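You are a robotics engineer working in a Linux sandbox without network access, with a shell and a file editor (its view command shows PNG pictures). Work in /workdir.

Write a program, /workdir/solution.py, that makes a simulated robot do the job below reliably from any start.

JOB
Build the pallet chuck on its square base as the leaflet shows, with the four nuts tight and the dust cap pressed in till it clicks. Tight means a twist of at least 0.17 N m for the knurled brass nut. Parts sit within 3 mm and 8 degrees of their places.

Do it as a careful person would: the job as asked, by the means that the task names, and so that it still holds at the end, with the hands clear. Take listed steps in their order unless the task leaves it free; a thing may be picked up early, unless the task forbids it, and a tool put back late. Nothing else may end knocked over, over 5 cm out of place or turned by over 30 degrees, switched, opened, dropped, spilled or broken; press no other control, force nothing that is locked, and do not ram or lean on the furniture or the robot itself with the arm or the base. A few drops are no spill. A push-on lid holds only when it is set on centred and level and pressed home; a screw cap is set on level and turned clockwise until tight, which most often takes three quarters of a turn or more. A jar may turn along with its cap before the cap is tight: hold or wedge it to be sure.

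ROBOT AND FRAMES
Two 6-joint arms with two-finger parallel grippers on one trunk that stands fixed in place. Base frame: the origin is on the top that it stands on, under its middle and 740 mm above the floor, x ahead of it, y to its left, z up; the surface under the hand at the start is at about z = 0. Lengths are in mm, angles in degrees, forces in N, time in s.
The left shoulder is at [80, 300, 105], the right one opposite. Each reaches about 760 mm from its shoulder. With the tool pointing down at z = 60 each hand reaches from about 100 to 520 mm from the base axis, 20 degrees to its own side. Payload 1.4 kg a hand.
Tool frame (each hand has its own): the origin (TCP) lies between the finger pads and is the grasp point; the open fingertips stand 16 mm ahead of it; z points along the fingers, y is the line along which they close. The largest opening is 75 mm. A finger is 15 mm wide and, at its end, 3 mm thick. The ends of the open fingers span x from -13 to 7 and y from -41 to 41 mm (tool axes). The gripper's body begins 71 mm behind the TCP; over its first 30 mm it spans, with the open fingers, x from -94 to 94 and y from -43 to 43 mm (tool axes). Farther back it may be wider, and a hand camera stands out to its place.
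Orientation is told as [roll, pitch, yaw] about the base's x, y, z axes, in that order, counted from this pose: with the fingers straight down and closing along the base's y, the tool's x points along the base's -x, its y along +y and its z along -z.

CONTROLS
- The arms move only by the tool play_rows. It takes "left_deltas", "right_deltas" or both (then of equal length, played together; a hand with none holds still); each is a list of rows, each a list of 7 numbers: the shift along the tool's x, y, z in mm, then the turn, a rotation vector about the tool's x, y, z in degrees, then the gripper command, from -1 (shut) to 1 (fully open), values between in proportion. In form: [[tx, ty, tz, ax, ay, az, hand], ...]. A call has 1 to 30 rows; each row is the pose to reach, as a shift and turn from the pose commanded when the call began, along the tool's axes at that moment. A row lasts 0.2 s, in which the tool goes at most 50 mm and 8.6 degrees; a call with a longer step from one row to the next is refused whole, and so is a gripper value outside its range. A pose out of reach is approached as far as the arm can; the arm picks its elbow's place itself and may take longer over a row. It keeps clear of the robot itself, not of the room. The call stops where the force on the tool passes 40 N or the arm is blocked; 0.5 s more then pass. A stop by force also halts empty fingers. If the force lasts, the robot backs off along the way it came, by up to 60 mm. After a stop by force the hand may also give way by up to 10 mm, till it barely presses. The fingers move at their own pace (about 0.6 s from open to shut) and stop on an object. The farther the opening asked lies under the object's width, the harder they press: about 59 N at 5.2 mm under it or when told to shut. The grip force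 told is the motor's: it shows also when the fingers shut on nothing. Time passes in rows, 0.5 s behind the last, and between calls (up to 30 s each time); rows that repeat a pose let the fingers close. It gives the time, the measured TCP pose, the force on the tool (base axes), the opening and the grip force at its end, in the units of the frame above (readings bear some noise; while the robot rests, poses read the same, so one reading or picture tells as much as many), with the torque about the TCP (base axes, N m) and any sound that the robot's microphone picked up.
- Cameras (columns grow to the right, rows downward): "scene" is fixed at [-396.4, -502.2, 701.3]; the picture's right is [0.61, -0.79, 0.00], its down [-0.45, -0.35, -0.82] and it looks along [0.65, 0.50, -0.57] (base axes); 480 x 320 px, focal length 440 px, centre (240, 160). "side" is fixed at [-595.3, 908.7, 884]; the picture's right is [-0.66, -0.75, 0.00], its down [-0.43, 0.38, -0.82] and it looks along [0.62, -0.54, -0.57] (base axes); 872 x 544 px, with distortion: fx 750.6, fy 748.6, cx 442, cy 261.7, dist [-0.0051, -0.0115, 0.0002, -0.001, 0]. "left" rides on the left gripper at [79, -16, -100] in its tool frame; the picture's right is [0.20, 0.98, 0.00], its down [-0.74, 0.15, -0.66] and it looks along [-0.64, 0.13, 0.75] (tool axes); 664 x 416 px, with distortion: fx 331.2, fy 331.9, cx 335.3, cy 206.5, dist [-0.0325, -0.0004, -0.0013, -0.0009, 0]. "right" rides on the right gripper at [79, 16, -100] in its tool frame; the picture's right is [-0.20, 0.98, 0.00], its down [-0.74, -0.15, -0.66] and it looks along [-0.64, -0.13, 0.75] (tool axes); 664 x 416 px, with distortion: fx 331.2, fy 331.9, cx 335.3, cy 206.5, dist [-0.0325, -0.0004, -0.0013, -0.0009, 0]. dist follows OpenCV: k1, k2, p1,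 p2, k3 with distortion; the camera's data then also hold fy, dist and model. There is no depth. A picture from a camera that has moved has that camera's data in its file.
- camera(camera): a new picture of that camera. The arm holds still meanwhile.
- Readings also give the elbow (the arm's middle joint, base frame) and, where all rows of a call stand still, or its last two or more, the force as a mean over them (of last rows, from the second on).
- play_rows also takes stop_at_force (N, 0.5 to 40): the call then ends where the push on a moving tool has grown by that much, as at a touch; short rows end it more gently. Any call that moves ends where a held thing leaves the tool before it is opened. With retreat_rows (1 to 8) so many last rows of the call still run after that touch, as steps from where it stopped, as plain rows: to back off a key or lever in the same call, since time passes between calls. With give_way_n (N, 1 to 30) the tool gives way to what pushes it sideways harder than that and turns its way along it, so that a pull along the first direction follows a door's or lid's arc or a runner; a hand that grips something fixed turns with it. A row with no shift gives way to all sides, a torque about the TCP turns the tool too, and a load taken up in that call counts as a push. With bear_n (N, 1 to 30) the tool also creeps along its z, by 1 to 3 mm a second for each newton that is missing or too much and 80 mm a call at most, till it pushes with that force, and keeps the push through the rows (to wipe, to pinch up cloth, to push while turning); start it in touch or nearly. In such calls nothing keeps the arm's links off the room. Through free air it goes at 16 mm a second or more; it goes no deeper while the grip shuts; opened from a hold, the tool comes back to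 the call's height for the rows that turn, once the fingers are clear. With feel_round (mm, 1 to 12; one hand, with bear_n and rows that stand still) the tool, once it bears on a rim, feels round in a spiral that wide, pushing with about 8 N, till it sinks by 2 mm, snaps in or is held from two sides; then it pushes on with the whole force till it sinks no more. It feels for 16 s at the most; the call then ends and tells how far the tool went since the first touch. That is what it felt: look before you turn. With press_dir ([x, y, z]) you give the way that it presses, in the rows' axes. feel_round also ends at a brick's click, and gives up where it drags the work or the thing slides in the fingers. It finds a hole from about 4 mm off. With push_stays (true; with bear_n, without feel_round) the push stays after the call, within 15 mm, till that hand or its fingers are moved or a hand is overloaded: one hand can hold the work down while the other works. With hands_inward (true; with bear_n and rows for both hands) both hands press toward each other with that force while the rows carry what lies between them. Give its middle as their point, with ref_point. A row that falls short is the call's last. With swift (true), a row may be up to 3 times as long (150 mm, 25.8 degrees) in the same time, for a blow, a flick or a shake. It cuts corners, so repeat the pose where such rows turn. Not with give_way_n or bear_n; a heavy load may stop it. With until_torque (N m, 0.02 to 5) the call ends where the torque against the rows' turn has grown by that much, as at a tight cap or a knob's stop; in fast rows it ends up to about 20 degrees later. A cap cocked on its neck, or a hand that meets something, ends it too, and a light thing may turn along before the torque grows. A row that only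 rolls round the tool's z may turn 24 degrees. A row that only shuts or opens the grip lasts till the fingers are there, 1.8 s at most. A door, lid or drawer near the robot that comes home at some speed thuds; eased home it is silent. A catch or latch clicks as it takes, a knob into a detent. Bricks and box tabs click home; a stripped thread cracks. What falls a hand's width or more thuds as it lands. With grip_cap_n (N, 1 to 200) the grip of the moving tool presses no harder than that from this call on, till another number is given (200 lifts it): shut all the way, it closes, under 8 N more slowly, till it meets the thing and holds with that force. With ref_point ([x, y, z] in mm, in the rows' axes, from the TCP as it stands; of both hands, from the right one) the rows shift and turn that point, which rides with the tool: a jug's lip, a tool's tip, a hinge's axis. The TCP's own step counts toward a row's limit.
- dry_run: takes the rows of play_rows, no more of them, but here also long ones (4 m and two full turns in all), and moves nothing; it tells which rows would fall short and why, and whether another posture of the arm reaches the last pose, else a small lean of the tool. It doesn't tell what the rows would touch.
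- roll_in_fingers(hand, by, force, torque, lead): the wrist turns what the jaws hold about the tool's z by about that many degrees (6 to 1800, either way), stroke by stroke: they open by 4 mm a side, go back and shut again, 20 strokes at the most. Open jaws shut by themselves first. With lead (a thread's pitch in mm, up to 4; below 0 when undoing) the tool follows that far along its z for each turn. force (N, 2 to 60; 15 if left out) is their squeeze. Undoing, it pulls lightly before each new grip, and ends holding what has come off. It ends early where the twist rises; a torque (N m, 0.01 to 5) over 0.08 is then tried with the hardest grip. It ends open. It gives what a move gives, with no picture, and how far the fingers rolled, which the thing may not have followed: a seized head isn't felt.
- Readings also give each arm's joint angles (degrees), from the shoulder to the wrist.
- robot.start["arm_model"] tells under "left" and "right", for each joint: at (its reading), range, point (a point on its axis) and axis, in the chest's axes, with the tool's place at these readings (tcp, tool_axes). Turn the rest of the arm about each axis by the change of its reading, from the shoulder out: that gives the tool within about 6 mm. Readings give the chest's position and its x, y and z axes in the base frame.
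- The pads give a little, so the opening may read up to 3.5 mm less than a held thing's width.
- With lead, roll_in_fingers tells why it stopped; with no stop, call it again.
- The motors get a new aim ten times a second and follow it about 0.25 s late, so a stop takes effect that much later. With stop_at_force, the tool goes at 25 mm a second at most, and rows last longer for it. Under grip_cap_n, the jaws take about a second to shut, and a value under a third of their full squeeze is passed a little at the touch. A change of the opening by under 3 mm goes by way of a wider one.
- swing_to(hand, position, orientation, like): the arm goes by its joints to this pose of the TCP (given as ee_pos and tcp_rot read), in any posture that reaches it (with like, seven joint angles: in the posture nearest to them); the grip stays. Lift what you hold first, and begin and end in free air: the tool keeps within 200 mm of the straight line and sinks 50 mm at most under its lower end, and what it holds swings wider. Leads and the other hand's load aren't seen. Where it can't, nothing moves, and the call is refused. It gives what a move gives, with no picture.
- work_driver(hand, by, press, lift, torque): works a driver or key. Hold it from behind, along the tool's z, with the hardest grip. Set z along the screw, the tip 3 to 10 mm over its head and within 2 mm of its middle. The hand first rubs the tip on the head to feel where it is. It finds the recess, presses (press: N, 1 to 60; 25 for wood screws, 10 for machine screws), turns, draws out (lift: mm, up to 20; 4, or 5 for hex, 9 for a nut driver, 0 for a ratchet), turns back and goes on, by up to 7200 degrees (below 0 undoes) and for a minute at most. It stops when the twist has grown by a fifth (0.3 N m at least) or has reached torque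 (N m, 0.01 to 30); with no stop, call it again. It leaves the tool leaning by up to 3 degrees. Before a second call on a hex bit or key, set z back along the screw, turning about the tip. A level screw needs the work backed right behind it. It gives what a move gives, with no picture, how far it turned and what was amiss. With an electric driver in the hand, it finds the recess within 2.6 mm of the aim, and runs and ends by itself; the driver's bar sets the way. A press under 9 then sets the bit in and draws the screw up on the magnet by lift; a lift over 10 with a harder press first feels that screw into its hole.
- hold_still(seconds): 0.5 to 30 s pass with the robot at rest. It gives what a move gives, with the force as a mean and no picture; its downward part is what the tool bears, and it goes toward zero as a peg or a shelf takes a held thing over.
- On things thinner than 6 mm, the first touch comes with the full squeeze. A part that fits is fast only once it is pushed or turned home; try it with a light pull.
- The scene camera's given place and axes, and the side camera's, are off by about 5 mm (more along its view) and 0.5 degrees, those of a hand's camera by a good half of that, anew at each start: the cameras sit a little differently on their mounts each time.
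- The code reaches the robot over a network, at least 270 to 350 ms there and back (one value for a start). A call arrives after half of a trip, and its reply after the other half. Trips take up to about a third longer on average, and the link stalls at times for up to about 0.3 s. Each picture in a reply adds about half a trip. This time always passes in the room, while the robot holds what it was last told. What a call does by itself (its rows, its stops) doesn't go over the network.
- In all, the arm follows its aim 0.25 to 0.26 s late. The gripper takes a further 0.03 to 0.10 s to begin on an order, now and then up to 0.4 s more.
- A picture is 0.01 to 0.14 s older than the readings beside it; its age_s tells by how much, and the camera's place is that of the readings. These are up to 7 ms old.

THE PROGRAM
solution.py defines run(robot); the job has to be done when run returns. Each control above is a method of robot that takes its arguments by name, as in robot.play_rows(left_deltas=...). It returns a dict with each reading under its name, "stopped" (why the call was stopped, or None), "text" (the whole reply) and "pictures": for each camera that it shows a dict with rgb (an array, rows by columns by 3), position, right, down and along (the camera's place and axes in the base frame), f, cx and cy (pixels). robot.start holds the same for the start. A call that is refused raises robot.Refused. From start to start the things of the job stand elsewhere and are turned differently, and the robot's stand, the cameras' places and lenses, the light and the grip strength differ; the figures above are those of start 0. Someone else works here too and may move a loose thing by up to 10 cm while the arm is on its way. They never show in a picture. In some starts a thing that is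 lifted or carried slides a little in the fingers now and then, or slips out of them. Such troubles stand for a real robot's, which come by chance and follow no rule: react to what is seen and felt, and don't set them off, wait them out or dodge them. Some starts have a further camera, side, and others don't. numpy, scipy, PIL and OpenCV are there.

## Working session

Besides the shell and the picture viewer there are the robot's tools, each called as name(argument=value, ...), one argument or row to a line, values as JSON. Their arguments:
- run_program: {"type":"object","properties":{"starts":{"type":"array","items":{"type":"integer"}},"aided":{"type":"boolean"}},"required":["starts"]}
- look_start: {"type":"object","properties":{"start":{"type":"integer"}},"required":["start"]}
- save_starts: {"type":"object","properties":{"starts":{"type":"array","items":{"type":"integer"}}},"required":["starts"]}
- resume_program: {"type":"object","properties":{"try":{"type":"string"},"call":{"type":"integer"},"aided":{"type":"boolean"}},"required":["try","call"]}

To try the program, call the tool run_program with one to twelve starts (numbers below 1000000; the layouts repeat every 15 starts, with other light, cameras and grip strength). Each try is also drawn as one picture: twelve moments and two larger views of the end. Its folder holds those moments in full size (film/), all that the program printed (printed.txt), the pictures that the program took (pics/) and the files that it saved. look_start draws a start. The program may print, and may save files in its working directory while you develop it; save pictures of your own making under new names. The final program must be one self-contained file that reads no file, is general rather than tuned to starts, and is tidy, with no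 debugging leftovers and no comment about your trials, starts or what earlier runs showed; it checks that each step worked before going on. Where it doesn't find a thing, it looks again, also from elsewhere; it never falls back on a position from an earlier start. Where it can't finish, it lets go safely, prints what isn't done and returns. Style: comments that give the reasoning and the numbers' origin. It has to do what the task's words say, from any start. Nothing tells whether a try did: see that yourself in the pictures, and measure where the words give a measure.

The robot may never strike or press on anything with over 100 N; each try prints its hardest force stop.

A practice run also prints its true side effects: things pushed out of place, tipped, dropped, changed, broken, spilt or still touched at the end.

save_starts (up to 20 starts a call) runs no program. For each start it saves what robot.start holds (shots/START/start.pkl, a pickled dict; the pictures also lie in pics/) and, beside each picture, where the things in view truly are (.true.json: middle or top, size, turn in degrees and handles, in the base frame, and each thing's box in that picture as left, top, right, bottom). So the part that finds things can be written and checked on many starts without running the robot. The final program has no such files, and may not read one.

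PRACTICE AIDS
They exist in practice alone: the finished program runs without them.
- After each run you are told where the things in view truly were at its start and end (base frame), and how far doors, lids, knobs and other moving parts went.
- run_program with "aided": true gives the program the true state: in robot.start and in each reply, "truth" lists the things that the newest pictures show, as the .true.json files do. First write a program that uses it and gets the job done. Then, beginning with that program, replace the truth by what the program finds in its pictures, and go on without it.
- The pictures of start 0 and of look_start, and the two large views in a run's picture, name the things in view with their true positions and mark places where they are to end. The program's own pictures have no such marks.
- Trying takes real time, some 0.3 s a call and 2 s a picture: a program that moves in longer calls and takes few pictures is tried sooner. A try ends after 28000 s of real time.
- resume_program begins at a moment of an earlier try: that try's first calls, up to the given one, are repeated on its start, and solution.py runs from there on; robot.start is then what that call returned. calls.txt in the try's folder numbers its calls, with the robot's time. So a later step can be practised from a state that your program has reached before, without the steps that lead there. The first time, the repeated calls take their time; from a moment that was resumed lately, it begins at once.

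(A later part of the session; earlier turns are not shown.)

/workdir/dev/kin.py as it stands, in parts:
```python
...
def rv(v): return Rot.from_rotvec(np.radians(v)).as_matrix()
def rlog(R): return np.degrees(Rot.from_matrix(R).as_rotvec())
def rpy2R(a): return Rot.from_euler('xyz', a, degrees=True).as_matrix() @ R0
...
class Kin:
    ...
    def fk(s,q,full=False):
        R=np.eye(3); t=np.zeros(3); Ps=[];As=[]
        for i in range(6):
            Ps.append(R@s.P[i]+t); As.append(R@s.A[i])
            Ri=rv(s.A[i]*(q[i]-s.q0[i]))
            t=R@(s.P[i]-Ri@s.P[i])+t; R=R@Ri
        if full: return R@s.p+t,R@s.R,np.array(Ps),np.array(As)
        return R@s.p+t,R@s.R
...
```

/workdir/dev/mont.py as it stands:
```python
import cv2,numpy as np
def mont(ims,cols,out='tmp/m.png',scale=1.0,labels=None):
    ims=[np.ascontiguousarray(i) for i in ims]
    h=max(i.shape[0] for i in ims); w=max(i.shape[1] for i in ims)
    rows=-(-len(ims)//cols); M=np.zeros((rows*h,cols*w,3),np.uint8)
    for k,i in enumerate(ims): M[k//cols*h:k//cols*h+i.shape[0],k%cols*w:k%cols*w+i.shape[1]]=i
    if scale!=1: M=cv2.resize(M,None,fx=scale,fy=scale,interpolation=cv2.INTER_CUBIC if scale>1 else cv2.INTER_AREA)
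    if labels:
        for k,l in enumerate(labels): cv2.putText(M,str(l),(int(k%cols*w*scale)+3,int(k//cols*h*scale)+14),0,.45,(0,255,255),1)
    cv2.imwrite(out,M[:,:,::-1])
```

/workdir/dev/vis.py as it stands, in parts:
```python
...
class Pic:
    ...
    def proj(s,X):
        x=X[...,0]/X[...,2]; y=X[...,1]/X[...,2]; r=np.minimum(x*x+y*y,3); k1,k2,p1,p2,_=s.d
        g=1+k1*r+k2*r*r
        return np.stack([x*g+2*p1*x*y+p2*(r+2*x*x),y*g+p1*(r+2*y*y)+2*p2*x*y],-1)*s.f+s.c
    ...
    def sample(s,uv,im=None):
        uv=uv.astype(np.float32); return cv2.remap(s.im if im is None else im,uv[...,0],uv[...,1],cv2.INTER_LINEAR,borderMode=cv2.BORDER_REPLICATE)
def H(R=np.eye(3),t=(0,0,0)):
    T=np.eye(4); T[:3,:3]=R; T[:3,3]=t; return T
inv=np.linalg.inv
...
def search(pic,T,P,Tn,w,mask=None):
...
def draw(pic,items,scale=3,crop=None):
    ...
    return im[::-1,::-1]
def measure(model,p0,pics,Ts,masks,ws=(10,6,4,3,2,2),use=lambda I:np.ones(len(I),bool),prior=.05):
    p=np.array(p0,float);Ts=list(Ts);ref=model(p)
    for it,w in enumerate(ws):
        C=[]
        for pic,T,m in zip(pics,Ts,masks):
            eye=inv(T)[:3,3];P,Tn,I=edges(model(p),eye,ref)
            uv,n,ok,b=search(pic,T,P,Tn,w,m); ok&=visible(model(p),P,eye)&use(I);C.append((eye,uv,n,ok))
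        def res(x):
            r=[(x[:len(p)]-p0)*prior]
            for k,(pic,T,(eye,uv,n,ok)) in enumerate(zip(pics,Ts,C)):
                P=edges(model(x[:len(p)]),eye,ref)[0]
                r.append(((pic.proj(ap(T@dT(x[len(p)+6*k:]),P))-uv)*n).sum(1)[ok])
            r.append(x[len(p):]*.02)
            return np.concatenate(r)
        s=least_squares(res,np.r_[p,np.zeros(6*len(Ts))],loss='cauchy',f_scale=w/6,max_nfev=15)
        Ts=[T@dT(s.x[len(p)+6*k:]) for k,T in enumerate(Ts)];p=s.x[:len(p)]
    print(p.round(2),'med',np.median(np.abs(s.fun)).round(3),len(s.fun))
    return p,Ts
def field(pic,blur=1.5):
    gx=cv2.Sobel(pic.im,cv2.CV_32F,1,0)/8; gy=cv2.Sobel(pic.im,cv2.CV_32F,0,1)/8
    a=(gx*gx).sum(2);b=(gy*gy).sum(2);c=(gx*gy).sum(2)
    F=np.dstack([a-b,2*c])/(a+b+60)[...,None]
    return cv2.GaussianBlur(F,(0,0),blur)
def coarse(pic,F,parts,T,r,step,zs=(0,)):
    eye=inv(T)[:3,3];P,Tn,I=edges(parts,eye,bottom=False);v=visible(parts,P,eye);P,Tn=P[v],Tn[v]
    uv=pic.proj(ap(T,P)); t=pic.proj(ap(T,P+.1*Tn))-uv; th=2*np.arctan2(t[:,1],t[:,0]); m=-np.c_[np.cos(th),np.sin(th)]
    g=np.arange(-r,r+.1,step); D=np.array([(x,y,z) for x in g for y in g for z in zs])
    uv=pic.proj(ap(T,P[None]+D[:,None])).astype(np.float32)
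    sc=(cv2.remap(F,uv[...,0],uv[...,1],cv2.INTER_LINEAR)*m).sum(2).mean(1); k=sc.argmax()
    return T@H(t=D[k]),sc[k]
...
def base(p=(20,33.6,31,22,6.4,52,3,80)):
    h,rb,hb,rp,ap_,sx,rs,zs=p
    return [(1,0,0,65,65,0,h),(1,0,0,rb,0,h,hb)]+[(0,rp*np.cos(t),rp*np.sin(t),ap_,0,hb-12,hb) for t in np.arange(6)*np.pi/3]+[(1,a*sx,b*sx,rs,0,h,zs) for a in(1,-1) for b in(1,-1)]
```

View /workdir/tmp/m.png

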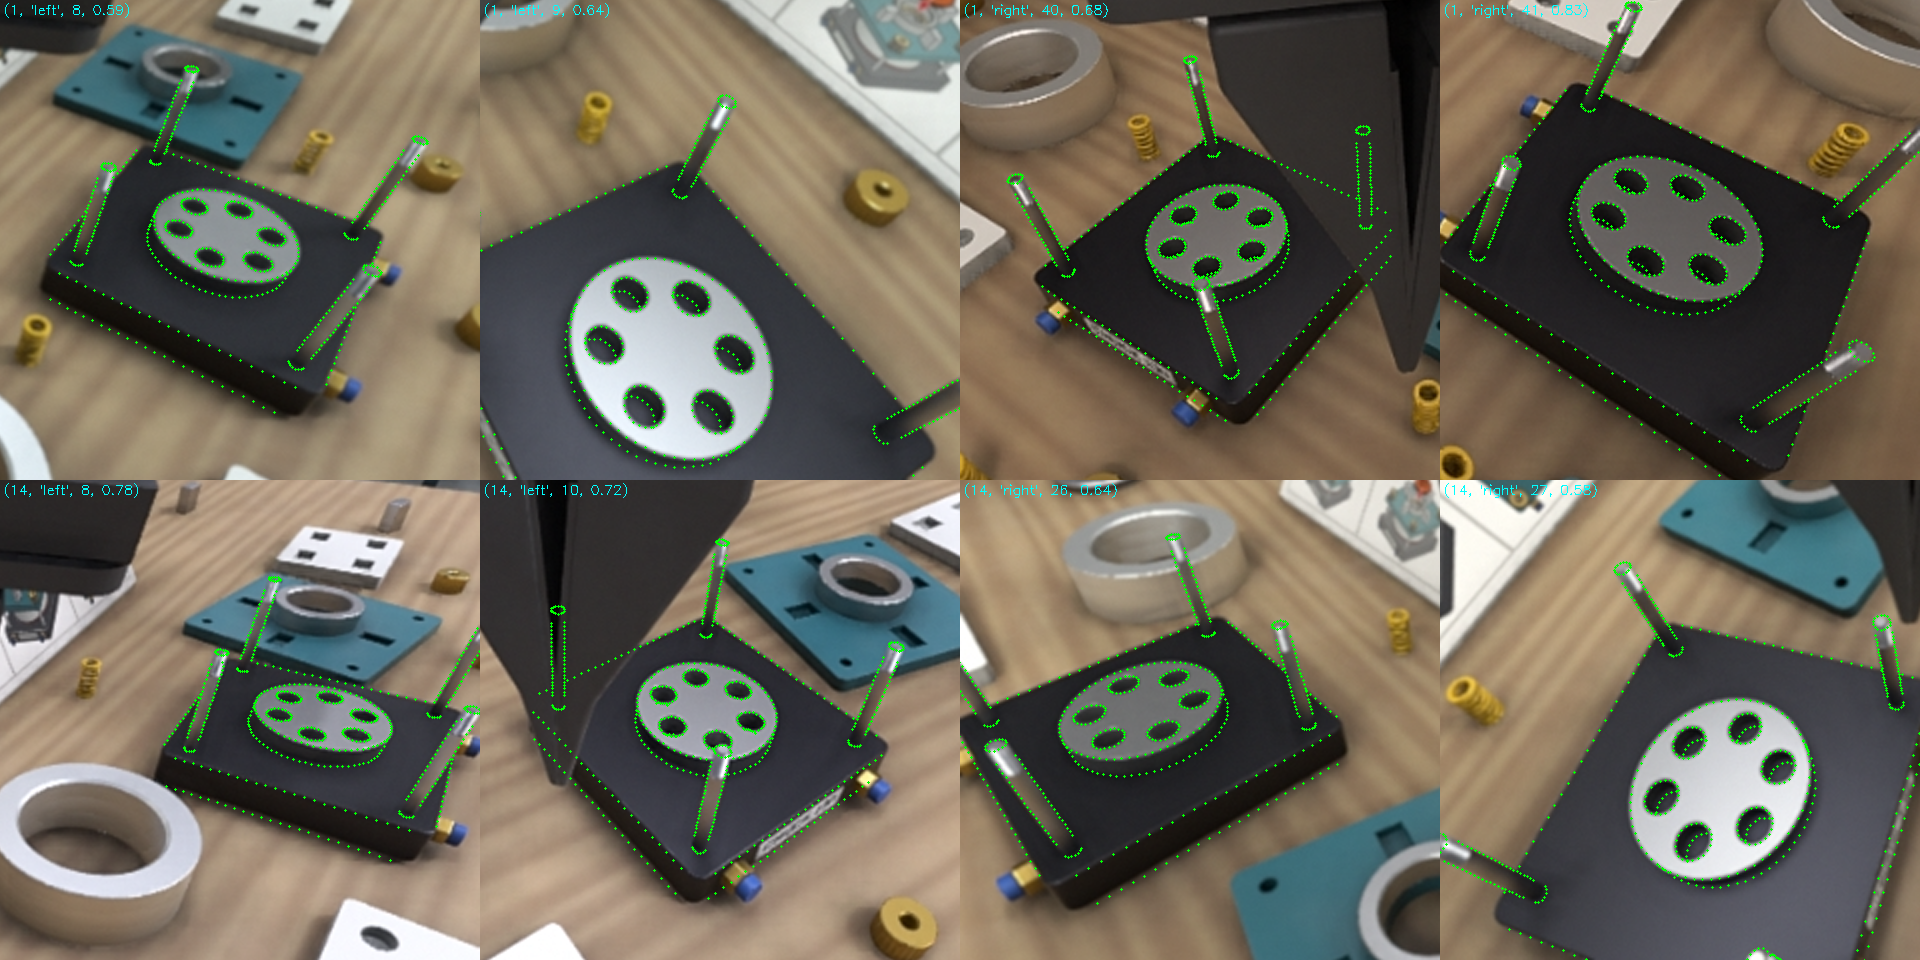

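View /workdir/tmp/m2.png

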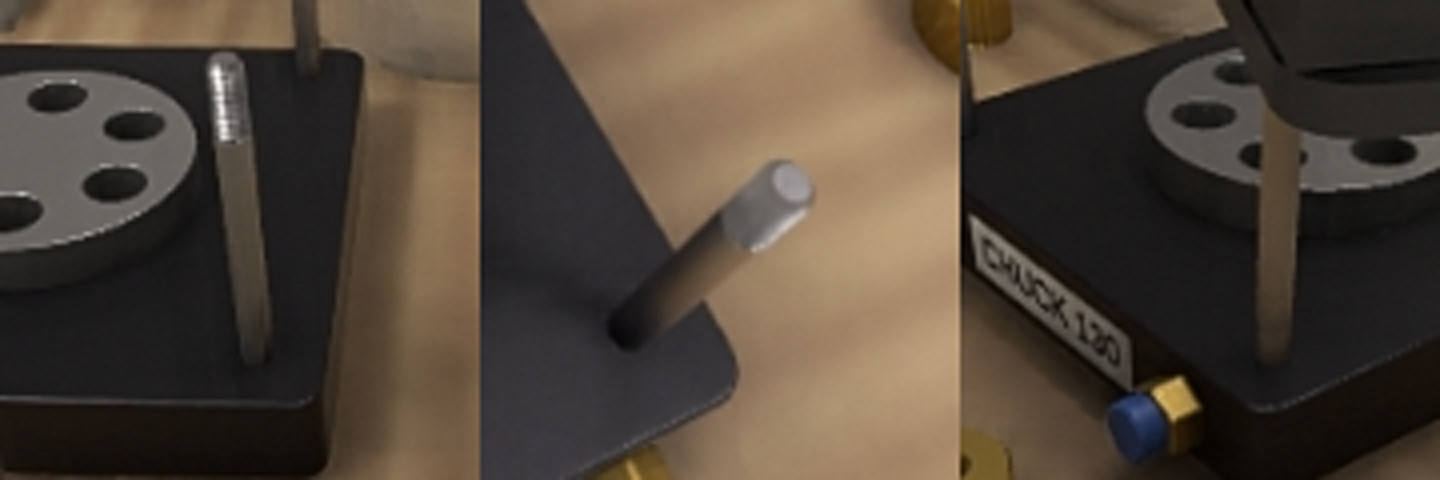

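```bash
cd /workdir; cat > tmp/d.py <<'E'
import sys,pickle; sys.path.insert(0,'dev')
from mont import *; from vis import *
np.set_printoptions(suppress=True,precision=2,linewidth=200)
masks=pickle.load(open('tmp/masks.pkl','rb'))
out=pickle.load(open('tmp/basefits.pkl','rb'))
def rq(r,h): return np.array(r[h+'_joint angles'])[[0,1,3,4,5,6]]
def rT(r,h): return H(rpy2R(r[h+'_tcp_rot']),r[h+'_ee_pos'])
def model(K,x,r,h,C):
    q=rq(r,h);p,R=K.fk(q);p2,R2=K.fk(q+x[:6])
    return H(R2,p2)@inv(H(R,p))@C@dT(x[6:12])
def calib(K,O,h,sig,TB):
    def res(x,raw=False):
        r=[x/sig];R=[]
        for i,tag,T,A,rd,C,_ in O:
            E=inv(T)@inv(model(K,x,rd,h,C))@TB@dT(x[12:18]); e=np.r_[E[:3,3],rlog(E[:3,:3])];R.append(e)
            r.append(e/np.array([.5,.5,.5,.15,.15,.15])*(.3 if tag=='hyst' else 1))
        return np.array(R) if raw else np.concatenate(r)
    s=least_squares(res,np.zeros(18));return s.x,res(s.x,1)
sig=np.r_[[3]*6,[3]*3,[.4]*3,[.3]*3,[.02]*2,.3]
X={};allp=[]
for s in (1,3,4,14):
    st,L,S=pickle.load(open(f'runs/005_start{s}/log.pkl','rb'))
    for h in('left','right'):
        K=Kin(out[s][h],np.array([0,0,105.]));O=out[s,h];TB=O[0][-1]@H(t=[0,6.5,0])
        for it in range(2):
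          x,r=calib(K,O,h,sig,TB);O=[]
          for i,l in enumerate(L):
            if l['h']!=h or l['tag'] not in('base','hyst','survey'): continue
            pic=Pic(l['c']['pictures'][h]);T=inv(model(K,x,l['r'],h,pic.T))@TB
            c=ap(T,np.array([0,0,33.]));u=pic.proj(c)
            if c[2]<50 or not(0<u[0]<664 and -20<u[1]<416): continue
            m=masks[h] if l['tag']!='survey' else None
            T,q,A=fit(pic,base(),T,m,ws=(10,8,6,4,3,2,2))
            if q>.45: O.append((i,l['tag'],T,A,l['r'],pic.T,TB))
        out[s,h]=O
        x,r=calib(K,O,h,sig,TB);X[s,h]=x
        print(s,h,len(O),x[:6],x[6:12],x[12:15],'rms',r.std(0))
        if s==14 and h=='right':
            for o,e in zip(O,r): print(o[1],rq(o[4],h),e,(inv(rT(o[4],h))@o[5])[:3,3])
pickle.dump((out,X),open('tmp/basefits2.pkl','wb'))
ims=[]
for s,c in((2,'side'),(13,'side'),(3,'side'),(8,'side')):
    d=pickle.load(open(f'shots/{s}/start.pkl','rb'));p=Pic(d['pictures'][c]);T=inv(p.T)@rT(d,'right')
    im=cv2.resize((255*(p.rgb/255)**.6).astype(np.uint8),None,fx=3,fy=3,interpolation=cv2.INTER_CUBIC)
    for (a,b),col in(((94,43),(255,0,0)),((43,94),(0,255,0))):
        cv2.polylines(im,[(p.proj(ap(T,np.array([[a,b,-71],[a,-b,-71],[-a,-b,-71],[-a,b,-71.]])))*3).astype(np.int32)],True,col)
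    u=(p.proj(ap(T,np.array([0,0,-90.])))*3).astype(int);ims.append(im[max(0,u[1]-280):u[1]+280,u[0]-240:u[0]+240])
mont(ims,4)
E
time python3 tmp/d.py
```

```text
1 left 7 [ 0.33  0.68 -0.56  0.93  1.35 -1.22] [-1.18 -0.27 -2.86 -0.07 -0.17 -0.05] [-0.38 -0.43  0.  ] rms [0.64 0.79 0.85 0.15 0.2  0.2 ]
1 right 9 [-1.3   1.92 -0.32  2.84 -0.03  1.06] [ 0.84  2.68 -4.03 -0.13 -0.01  0.05] [ 1.01 -1.07 -0.04] rms [1.65 0.6  1.16 0.18 0.27 0.18]
3 left 7 [-2.    2.84 -1.44  3.46  1.64 -4.65] [-0.34  4.52 -1.95  0.38 -0.36 -0.17] [ 0.49  0.48 -0.11] rms [1.2  0.95 1.37 0.18 0.4  0.18]
3 right 20 [ 1.58 -0.05  1.53 -2.09  2.58  1.45] [ 1.8   2.39  0.3  -0.11 -0.03 -0.08] [-0.04 -0.18  0.08] rms [0.52 0.58 0.37 0.11 0.09 0.14]
4 left 1 [ 0.55 -0.99  1.41 -0.92  1.95  0.03] [-0.63 -0.79  0.13  0.01  0.03  0.06] [-0.    0.01  0.01] rms [0. 0. 0. 0. 0. 0.]
4 right 6 [ 1.78  0.49  0.06 -1.92  2.26 -4.26] [-1.77  3.95 -0.96 -0.02  0.06  0.11] [-0.31  0.41  0.09] rms [0.29 0.62 1.5  0.33 0.21 0.11]
14 left 7 [ 1.84 -1.47  0.2  -2.51  0.96  0.27] [ 0.26 -5.3   4.07  0.04  0.11 -0.04] [2.29 1.9  0.55] rms [1.96 1.42 2.   0.31 0.18 0.14]
14 right 21 [ 1.58 -2.54  5.21 -6.83 -0.04  5.85] [ -0.79   0.1  -12.71  -0.4    0.03   0.12] [-1.43  2.04  0.15] rms [1.56 1.08 1.61 0.23 0.21 0.17]
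survey [  6.2  17.4  75.2  83.3  90.3 -53.8] [ 6.24  1.56  2.83  0.86  0.07 -0.21] [ 79.43  15.58 -99.46]
survey [36.5  5.9 89.5 84.6 89.9 91.4] [-0.48 -0.98  3.5  -0.06  0.27  0.03] [ 78.45  15.41 -99.86]
survey [44.8 14.7 78.4 85.1 90.1  0.3] [-1.23 -1.11  0.79 -0.1  -0.31 -0.36] [  79.1    15.87 -100.16]
base [31.5 16.9 83.2 75.8 86.6 90.8] [1.38 0.67 0.82 0.26 0.02 0.25] [ 77.91  15.44 -99.81]
base [32.5 23.8 75.7 81.3 73.7 42.7] [ 0.7   1.55 -0.72  0.31  0.24  0.03] [ 78.51  15.34 -99.83]
base [38.8 22.  73.8 81.9 85.2 -1.8] [-0.19 -0.06 -0.64  0.29 -0.07 -0.22] [ 79.17  15.63 -99.56]
base [ 44.2  27.6  64.5  85.1  86.1 -46.7] [-0.45 -2.27 -2.3   0.11 -0.38 -0.07] [ 79.68  15.9  -99.93]
base [ 43.7  21.2  74.1  83.5  89.1 -97.8] [-2.14 -3.13 -0.75  0.33 -0.19  0.12] [ 78.42  17.21 -99.48]
base [41.1 27.2 67.6 79.1 89.9 -0.1] [-0.41 -1.52 -1.88 -0.13 -0.3   0.24] [ 79.13  15.36 -99.95]
hyst [41.1 26.9 67.7 78.8 89.9 -0.1] [-0.23 -0.95 -1.73 -0.02 -0.33  0.09] [ 79.31  15.66 -99.89]
hyst [41.  27.7 67.7 78.9 89.9 -0.1] [-0.27 -0.97 -2.1  -0.07 -0.3   0.12] [ 79.22  15.95 -99.99]
hyst [41.1 27.6 67.7 78.9 89.9  0.1] [-0.46 -1.14 -2.21 -0.01 -0.27  0.16] [  79.31   16.21 -100.  ]
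hyst [40.8 27.4 67.7 79.  89.9 -0.1] [ 0.97  0.   -1.95 -0.09 -0.39 -0.21] [ 79.71  15.81 -99.74]
hyst [40.9 27.4 67.9 79.1 89.9 -0.1] [ 1.14  0.02 -1.81 -0.11 -0.47 -0.16] [ 79.32  15.93 -99.94]
hyst [40.8 27.4 67.1 79.5 89.9 -0.1] [ 0.86 -0.28 -1.98  0.03 -0.31 -0.1 ] [ 79.13  15.77 -99.79]
hyst [41.  27.4 67.4 79.5 90.2  0. ] [-0.12 -0.99 -1.69 -0.07 -0.36  0.09] [ 79.46  15.56 -99.74]
hyst [40.7 27.2 68.  78.8 89.9 -0.1] [ 0.93 -0.03 -2.03 -0.1  -0.37 -0.19] [  79.5    16.43 -100.13]
hyst [40.9 27.8 67.2 79.5 89.8 -0.1] [ 1.08 -0.   -1.92 -0.07 -0.35 -0.14] [ 79.31  15.9  -99.88]
hyst [40.9 26.9 67.9 79.  90.   0. ] [ 0.73 -0.09 -1.69  0.06 -0.3  -0.09] [ 79.41  15.98 -99.76]
hyst [41.  27.4 67.3 79.2 90.2  0.4] [ 1.05  0.03 -2.08 -0.04 -0.34 -0.18] [ 79.16  15.78 -99.68]
hyst [41.  27.4 67.3 79.2 89.9 -0.3] [-0.   -1.14 -1.7  -0.04 -0.39  0.1 ] [ 79.23  15.42 -99.73]
real	0m22.594s
user	0m22.066s
sys	0m0.441s
```

View /workdir/tmp/m.png

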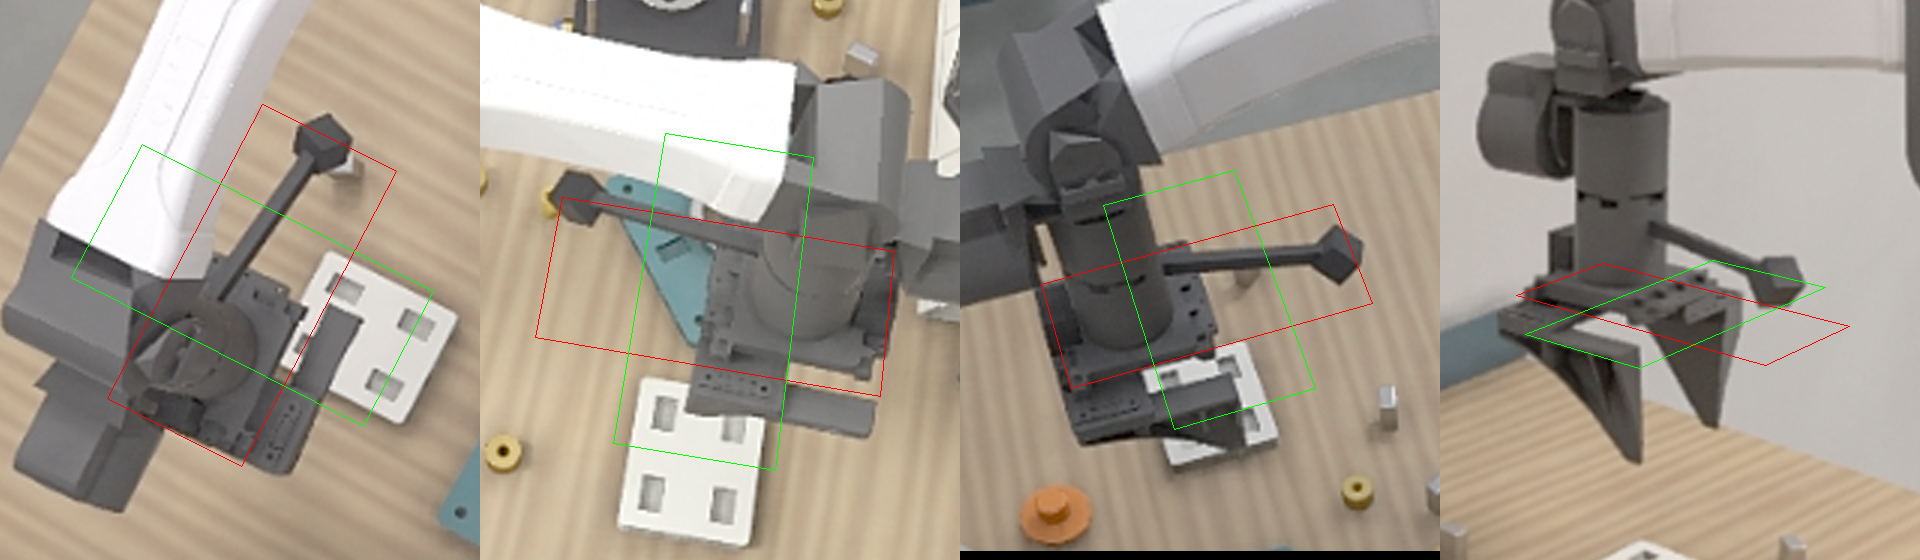

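```bash
cd /workdir; sed -i 's/r.append(x\[len(p):\]\*.02)/r.append(np.concatenate([(lambda E:np.r_[E[:3,3],rlog(E[:3,:3])])(inv(T0)@T@dT(x[len(p)+6*k:]))*pw for k,(T0,T) in enumerate(zip(Ts0,Ts))]))/; s/prior=.05):/prior=.05,pw=.02):/; s/Ts=list(Ts);ref/Ts=list(Ts);Ts0=Ts;ref/' dev/vis.py
cat > tmp/f.py <<'E'
import sys,pickle; sys.path.insert(0,'dev')
from mont import *; from vis import *
np.set_printoptions(suppress=True,precision=2,linewidth=200)
src=open('tmp/d.py').read(); exec(src[src.index('def rq'):src.index('X={}')])
out,X=pickle.load(open('tmp/basefits2.pkl','rb'));masks=pickle.load(open('tmp/masks.pkl','rb'))
V=[]
for s in (1,3,4):
    st,L,S=pickle.load(open(f'runs/005_start{s}/log.pkl','rb'))
    for l in L:
        h=l['h']
        if (s,h)==(4,'left') or l['tag'] in('hyst','fing'): continue
        pic=Pic(l['c']['pictures'][h]);K=Kin(out[s][h],np.array([0,0,105.]))
        V.append((pic,model(K,X[s,h],l['r'],h,pic.T),st['truth'],masks[h] if l['tag']!='survey' else None))
def ring(p): return [(1,0,0,p[0],0,p[2],p[3]),(0,0,0,p[1],0,p[2],p[3])]
def piston(p): return [(1,0,0,p[0],0,0,p[1]),(1,0,0,p[2],0,p[1],25),(0,0,0,p[3],0,10,25)]
def cover(p):
    t,R,r,hx,hr,sc,sa,sb=p
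    return [(1,0,0,65,65,0,t),(1,0,0,R,0,t,25),(0,0,0,r,0,0,25)]+[(0,a*hx,b*hx,hr,0,0,t) for a in(1,-1) for b in(1,-1)]+[(0,a*sc,0,sa,sb,t-7,t) for a in(1,-1)]+[(0,0,a*sc,sb,sa,t-7,t) for a in(1,-1)]
ims=[];lab=[]
for name,m,p0 in(('seal',lambda p:ring([49,p[0],12,16]),[34.5]),('barrel',lambda p:ring([49,p[0],0,34]),[35]),('cage',lambda p:ring([20,p[0],0,18]),[15]),('piston',piston,[33.5,9,14,9]),('cover',cover,[12,28,21,52,3.6,43,10.5,6.5])):
    C=[]
    for pic,Cw,tr,mk in V:
        t=[t for t in tr if name in t['name']][0];T=inv(Cw)@H(rv([0,0,t['yaw']]),[*t['centre'][:2],0]);u=pic.proj(T[:3,3])
        if not(80<T[2,3]<360 and 30<u[0]<630 and 30<u[1]<380): continue
        T,sc=coarse(pic,field(pic),m(p0),T,10,1);C.append((sc,pic,T,mk))
    C=sorted(C,key=lambda c:-c[0])[:5];print(name,[round(c[0],2) for c in C])
    p,Ts=measure(m,p0,[c[1] for c in C],[c[2] for c in C],[c[3] for c in C],ws=(5,4,3,2),pw=np.array([.02,.02,.1,.5,.5,.1]),use=lambda I:(I[:,1]!=1)|(I[:,0]<2))
    for c,T in list(zip(C,Ts))[:2]: ims.append(draw(c[1],[(m(p),T)],4 if name in('cage','piston') else 2,400))
mont(ims,5)
E
time python3 tmp/f.py
```

```text
seal [np.float64(0.63), np.float64(0.62), np.float64(0.58), np.float64(0.57)]
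[34.41] med 0.334 940
barrel [np.float64(0.76), np.float64(0.58), np.float64(0.56), np.float64(0.54), np.float64(0.54)]
[34.43] med 0.309 1187
cage [np.float64(0.55), np.float64(0.55), np.float64(0.45), np.float64(0.43), np.float64(0.18)]
[14.67] med 0.288 585
piston [np.float64(0.55), np.float64(0.52), np.float64(0.52), np.float64(0.51), np.float64(0.49)]
[46.87  0.09 19.25 12.3 ] med 0.254 1148
cover [np.float64(0.53), np.float64(0.52), np.float64(0.52), np.float64(0.51), np.float64(0.49)]
[10.18 29.07 21.3  52.02  2.79 44.99 10.02  6.01] med 0.167 2178
real	0m18.590s
user	0m29.926s
sys	0m0.629s
```

View /workdir/tmp/m.png

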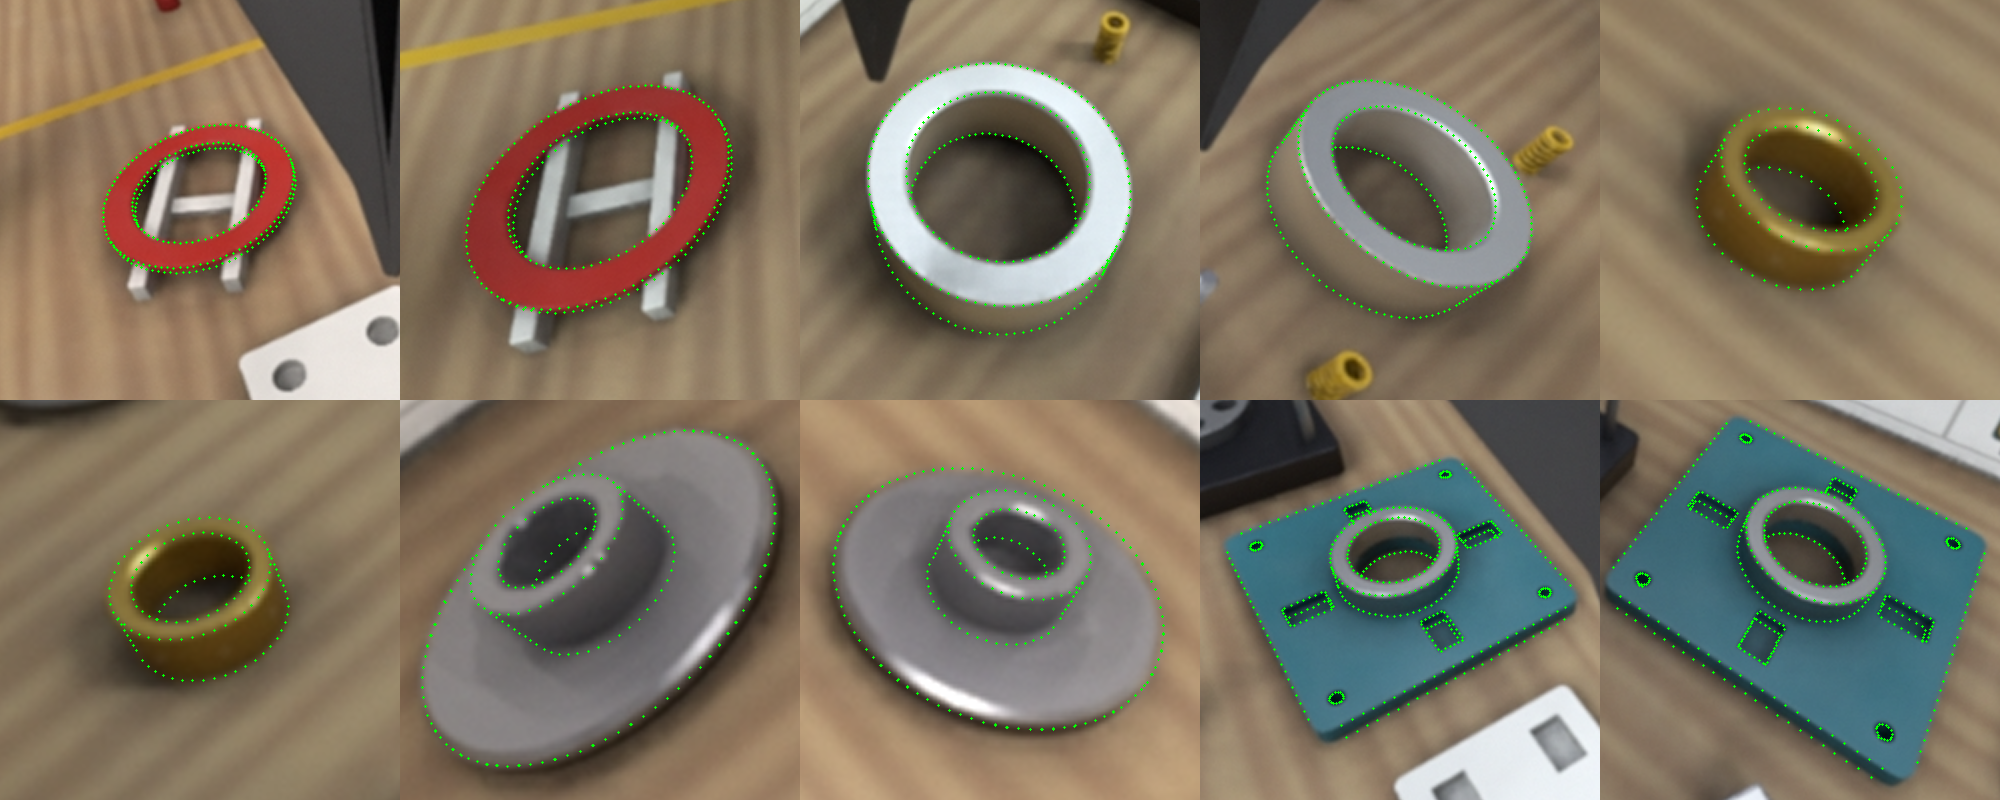

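```bash
cd /workdir; cat > tmp/g.py <<'E'
import sys,pickle; sys.path.insert(0,'dev')
from mont import *; from vis import *
np.set_printoptions(suppress=True,precision=3,linewidth=200)
def rT(r,h): return H(rpy2R(r[h+'_tcp_rot']),r[h+'_ee_pos'])
M={}
for h in('left','right'):
    Ms=[]
    for s in range(20):
        d=pickle.load(open(f'shots/{s}/start.pkl','rb'));Ms.append(inv(rT(d,h))@Pic(d['pictures'][h]).T)
    M[h]=np.mean(Ms,0);print(M[h][:3],np.std(Ms,0)[:3,3])
ims=[]
for h in('left','right'):
  for s in (0,4):
    d=pickle.load(open(f'shots/{s}/start.pkl','rb'));p=Pic(d['pictures'][h])
    for y in(37.5,-37.5):
        x,z=np.meshgrid(np.arange(-95,25,.25),np.arange(-85,25,.25))
        im=p.sample(p.proj(ap(inv(M[h]),np.dstack([x,x*0+y,z]))),(255*(p.rgb/255)**.55).astype(np.uint8))
        im[20::40,:,1]=200;im[:,20::40,1]=200;im[340,:]=255;im[:,380]=255
        ims.append(im)
mont(ims,4)
ims=[]
for s in range(12):
    d=pickle.load(open(f'shots/{s}/start.pkl','rb'));h=('left','right')[s//6];p=Pic(d['pictures'][h])
    for y in(37.5,-37.5):
        u=p.proj(ap(inv(M[h]),np.array([0,y,16.]))).round().astype(int);im=p.rgb.copy();im[u[1],u[0]]=(0,255,0);ims.append(im[u[1]-25:u[1]+35,u[0]-30:u[0]+30][::-1,::-1])
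mont(ims,12,'tmp/m2.png',2.7)
out,X=pickle.load(open('tmp/basefits2.pkl','rb'))
for s,h in((1,'left'),(1,'right'),(3,'right'),(14,'right')):
    st,L,S=pickle.load(open(f'runs/005_start{s}/log.pkl','rb'))
    O=[o for o in out[s,h] if o[1]!='hyst'][-3:]
    for g in(.5,1,2.2):
        P=[Pic(L[o[0]]['c']['pictures'][h]) for o in O]
        for p in P: p.im=cv2.GaussianBlur((p.rgb.astype(np.float32)/128)**g*128,(0,0),.6)
        print(s,h,g,end=' ');measure(base,(20,33.6,31,22,6.4,52,3,80),P,[o[2] for o in O],[None]*3,ws=(3,2),use=lambda I:(I[:,1]!=1))
E
time python3 tmp/g.py
```

```text
[[   0.203   -0.738   -0.643   78.781]
 [   0.979    0.153    0.133  -16.481]
 [   0.      -0.657    0.754 -100.97 ]] [0.552 0.345 0.177]
[[ -0.203  -0.738  -0.643  78.593]
 [  0.979  -0.153  -0.133  16.087]
 [  0.     -0.657   0.754 -99.826]] [0.621 0.658 0.124]
1 left 0.5 [20.48 34.25 30.78 22.24  6.03 52.48  2.9  79.15] med 0.19 1438
1 left 1 [20.65 34.05 30.78 22.21  6.27 52.46  2.94 79.03] med 0.171 1478
1 left 2.2 [20.82 33.57 30.94 22.1   6.65 52.22  2.97 79.  ] med 0.115 1418
1 right 0.5 [20.23 33.67 31.06 22.04  6.44 52.04  2.89 79.62] med 0.107 1343
1 right 1 [20.33 33.6  31.07 22.03  6.52 52.02  2.91 79.53] med 0.096 1358
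1 right 2.2 [20.49 33.47 31.   22.01  6.66 51.98  2.93 79.53] med 0.099 1318
3 right 0.5 [20.12 33.6  31.22 21.97  6.43 51.91  2.87 79.57] med 0.106 1266
3 right 1 [20.23 33.53 31.2  21.98  6.54 51.91  2.9  79.48] med 0.089 1282
3 right 2.2 [20.44 33.4  31.18 21.98  6.68 51.89  2.95 79.34] med 0.087 1244
14 right 0.5 [19.94 33.86 31.15 22.03  6.2  51.98  2.79 79.9 ] med 0.129 1247
14 right 1 [20.13 33.71 31.2  22.02  6.38 51.96  2.84 79.71] med 0.115 1282
14 right 2.2 [20.56 33.43 31.18 22.    6.67 51.92  2.96 79.38] med 0.089 1237
real	0m23.150s
user	0m41.612s
sys	0m0.298s
```

View /workdir/tmp/m.png

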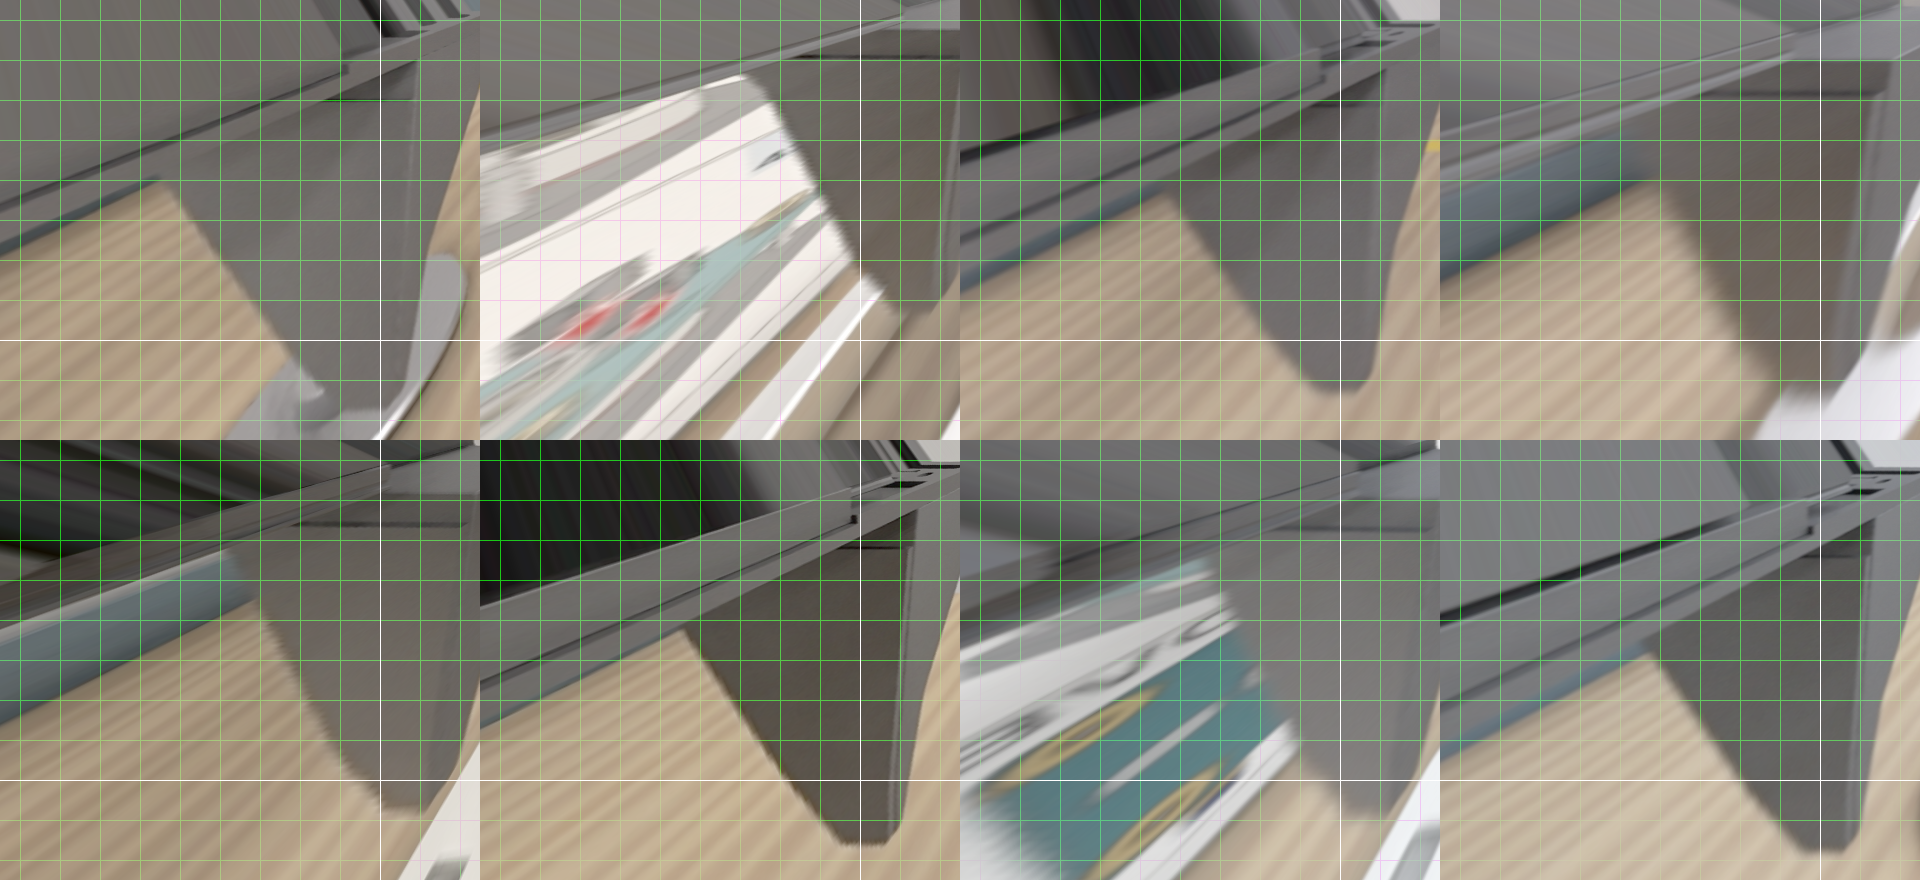

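View /workdir/tmp/m2.png

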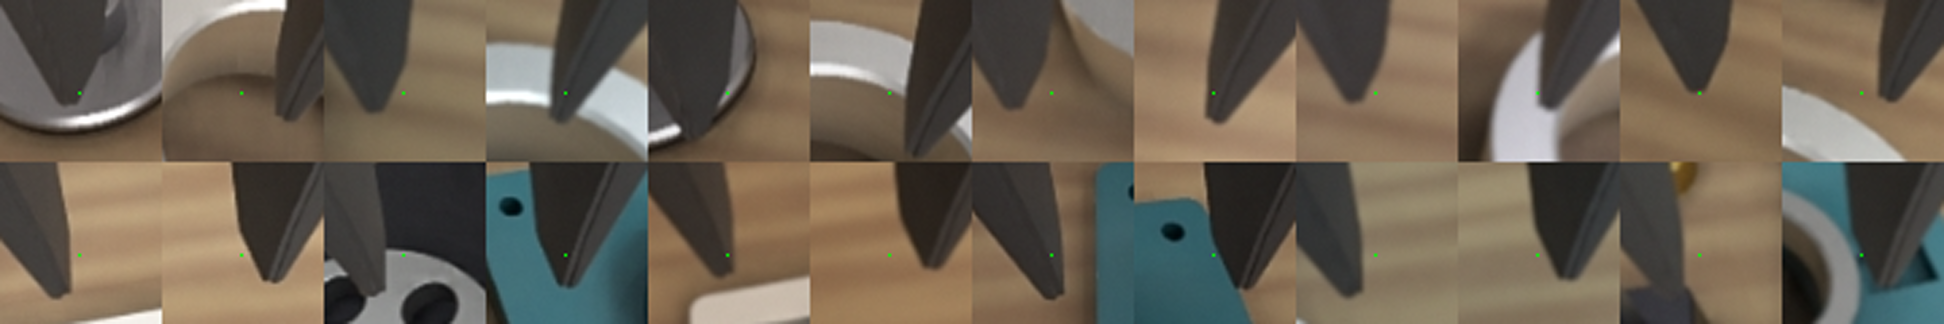

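```bash
cd /workdir; cat > tmp/h.py <<'E'
import sys,pickle; sys.path.insert(0,'dev')
from mont import *; from vis import *
from scipy.sparse import lil_matrix
np.set_printoptions(suppress=True,precision=2,linewidth=200)
M={h:H(Rot.from_matrix(np.array([[.203*s,.979,0],[-.738,.153*s,-.657],[-.643,.133*s,.754]]).T).as_matrix(),[79,-16*s,-100]) for h,s in(('left',1),('right',-1))}
def px(x,y,ox=0,oy=0): return [663.5-((x-ox+.5)/1.4),415.5-((y-oy+.5)/1.4)]
d=pickle.load(open('shots/0/start.pkl','rb'))
pl=Pic(d['pictures']['left'])
obs=[((353,300),(604,343)),((340,331),(605,379)),((285,255),(652,325)),((180,128),(868,178))]
for a,b in obs:
    s=least_squares(lambda v:np.r_[pl.proj(ap(inv(M['left']),np.array([v[0],37.5+v[1]+v[3],v[2]])))-px(*a),pl.proj(ap(inv(M['left']),np.array([v[0],-37.5-v[1]+v[3],v[2]])))-px(*b),(v[1] if a[0]>330 else v[3]-y0)*100],np.zeros(4))
    if a[0]>330:y0=s.x[3]
    print(s.x,s.fun)
cams=[]
for s in range(20):
    d=pickle.load(open(f'shots/{s}/start.pkl','rb'))
    for h in M:
        V=[(Pic(d['pictures'][h]),d[h+'_gripper_width'])]
        if s in(1,3,4,14):
            L=pickle.load(open(f'runs/005_start{s}/log.pkl','rb'))[1]
            V+=[(Pic(l['c']['pictures'][h]),l['r'][h+'_gripper_width']) for l in L if l['h']==h and l['tag']=='survey'][1:3]
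            print([l['r'][h+'_gripper_width'] for l in L if l['h']==h][:6])
        cams.append((h,V))
def verts(p): return np.array([[p[0],0,-45],[p[1],0,p[2]],[p[3],0,16],[p[3],p[4],16],p[5:8],p[8:11]])
NS=[14,4,1,8,14]
def pts(p,w):
    v=verts(p);P=[];T=[];S=[]
    for sg in(1,-1):
        u=(v+[0,w/2,0])*[1,sg,1]
        for k,n in enumerate(NS):
            t=(np.arange(n)+1)/(n+1);P.append(u[k]+t[:,None]*(u[k+1]-u[k]));T.append(np.tile((u[k+1]-u[k])/np.linalg.norm(u[k+1]-u[k])*sg,(n,1)))
    return np.vstack(P),np.vstack(T)
p=np.array([-46,-6,16,6,1.5,9,6,-10,14,27,-58.])
g=np.arange(-9,9.1,.75);D=np.array([(x,y,z) for x in g for y in g for z in np.arange(-9,9.1,3)])
X=np.zeros((len(cams),6))
for rnd in range(2):
  for k,(h,V) in enumerate(cams):
    sc=0
    for pic,w in V[:1]:
        P,T=pts(p,w);Pc=ap(inv(M[h]),P);uv=pic.proj(Pc);t=pic.proj(ap(inv(M[h]),P+T*.1))-uv;t/=np.linalg.norm(t,axis=1)[:,None];n=np.c_[t[:,1],-t[:,0]]
        uv=pic.proj(Pc[None]-D[:,None]);G=np.log(pic.rgb[...,0].astype(np.float32)+20)
        sc=sc+np.clip(pic.sample(uv+n*2.5,G)-pic.sample(uv-n*2.5,G),-.4,.4).mean(1)
    j=np.abs(sc).argmax();X[k]=np.r_[D[j],0,0,0]
  for wd in(8,5,3,2):
    C=[[(pic,w)+search(pic,inv(M[h]@dT(X[k])),*pts(p,w),wd)[:3] for pic,w in V] for k,(h,V) in enumerate(cams)]
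    def rk(k,p,x): return np.concatenate([((pic.proj(ap(inv(M[cams[k][0]]@dT(x)),pts(p,w)[0]))-uv)*n).sum(1)[ok] for pic,w,uv,n,ok in C[k]]+[x/np.array([3,3,3,.3,.3,.3])*.5])
    ns=np.cumsum([0]+[len(rk(k,p,X[k])) for k in range(len(cams))]);sp=lil_matrix((ns[-1],11+X.size));sp[:,:11]=1
    for k in range(len(cams)): sp[ns[k]:ns[k+1],11+6*k:17+6*k]=1
    s=least_squares(lambda x:np.concatenate([rk(k,x[:11],x[11+6*k:17+6*k]) for k in range(len(cams))]),np.r_[p,X.ravel()],jac_sparsity=sp,loss='soft_l1',f_scale=.5,max_nfev=25,x_scale='jac')
    p=s.x[:11];X=s.x[11:].reshape(-1,6);print(p,np.median(np.abs(s.fun)))
    if wd==5 and rnd==1:
        for h,V in cams:
            for pic,w in V: pic.im=cv2.GaussianBlur((pic.rgb.astype(np.float32)/128)**2.2*128,(0,0),.6)
print(X[0::2].mean(0),X[1::2].mean(0),X.std(0));print(X[[2,3,6,7,8,9,28,29]])
ims=[]
for k,j in((2,0),(3,1),(29,0),(4,0)):
    h,V=cams[k];pic,w=V[j];im=cv2.resize(pic.rgb,None,fx=2,fy=2)
    for u in (pic.proj(ap(inv(M[h]@dT(X[k])),pts(p,w)[0]))*2+.5).round().astype(int): cv2.circle(im,tuple(map(int,u)),2,(0,255,0),-1)
    ims.append(im[200:][::-1,::-1])
mont(ims,2,scale=.7)
E
time python3 tmp/h.py
```

```text
[-3.25  0.    7.88 -3.23] [ 0.11 -0.64 -0.1   0.6   0.  ]
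[ 8.48 -0.    8.02 -3.57] [ 0.12 -0.65 -0.1   0.61 -0.  ]
[ 20.32  -0.67 -32.38  -3.57] [ 0.73 -4.75 -0.67  4.26  0.  ]
[-16.83  43.79 -41.7   -3.57] [-1.04 11.01  1.21 -9.02 -0.  ]
[75.0, 49.2, 23.1, 0.0, 0.0, 0.0]
[74.9, 49.1, 23.1, 0.0, 0.0, 0.0]
[74.8, 48.8, 23.0, 0.1, 0.1, 0.1]
[75.0, 49.1, 22.6, 0.0, 0.0, 0.0]
[74.8, 48.9, 22.9, 0.0, 0.0, 0.0]
[75.0, 49.0, 22.9, 0.0, 0.0, 0.0]
[74.9, 49.0, 23.0, 0.0, 0.0, 0.0]
[75.3, 48.9, 23.2, 0.0, 0.0, 0.0]
[-49.56  -6.    19.56   7.3    1.85   9.46   6.73 -16.42  18.18  40.94 -92.19] 0.5389169421090649
[ -49.09   -5.98   18.97    7.3     1.81    9.01    6.86  -18.1    22.61   54.17 -122.39] 0.4459325932667377
[-49.03  -6.05  18.28   7.26   1.83   9.1    7.13 -19.33   2.4  -21.57  43.33] 0.31464538637925377
[ -48.78   -6.3    17.8     7.1     1.84    9.19    6.83  -17.97  -51.21 -250.7   546.3 ] 0.2994161959881595
[ -49.03   -5.83   18.71    7.4     1.81    8.96    6.44  -14.55 -133.95 -481.87 1101.64] 0.39301105921404733
[ -48.99   -5.87   18.6     7.34    1.9     9.01    6.17  -14.24 -138.07 -469.72 1083.05] 0.3108022914179568
[ -49.25   -6.41   18.23    7.23    2.05    8.83    6.48  -14.93 -140.62 -463.78 1075.21] 0.30401193507286095
[ -49.12   -6.49   18.09    7.25    2.05    8.82    6.38  -14.18 -141.8  -460.08 1070.35] 0.2998019715684771
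[ 0.79 -0.39  1.04  0.26 -0.36 -0.39] [-1.13 -0.95  1.78  0.07  0.46  0.42] [1.82 1.76 3.47 0.43 0.51 0.46]
[[-0.72  0.03 -2.06  0.43 -0.46 -0.4 ]
 [-0.97  0.69  1.33  1.05  0.7   0.4 ]
 [-1.51 -1.26  3.22  0.34 -0.07 -0.22]
 [ 0.6  -1.3   4.63  0.12  0.41  0.05]
 [ 0.7  -1.42  0.29  0.69 -0.33  0.02]
 [-2.27  1.99  2.83  0.59  0.52  0.48]
 [ 0.39  0.77  2.29  1.13 -0.44  0.11]
 [-2.15 -4.44 -5.11 -0.05  0.72  0.3 ]]
real	0m37.638s
user	0m37.069s
sys	0m0.797s
```

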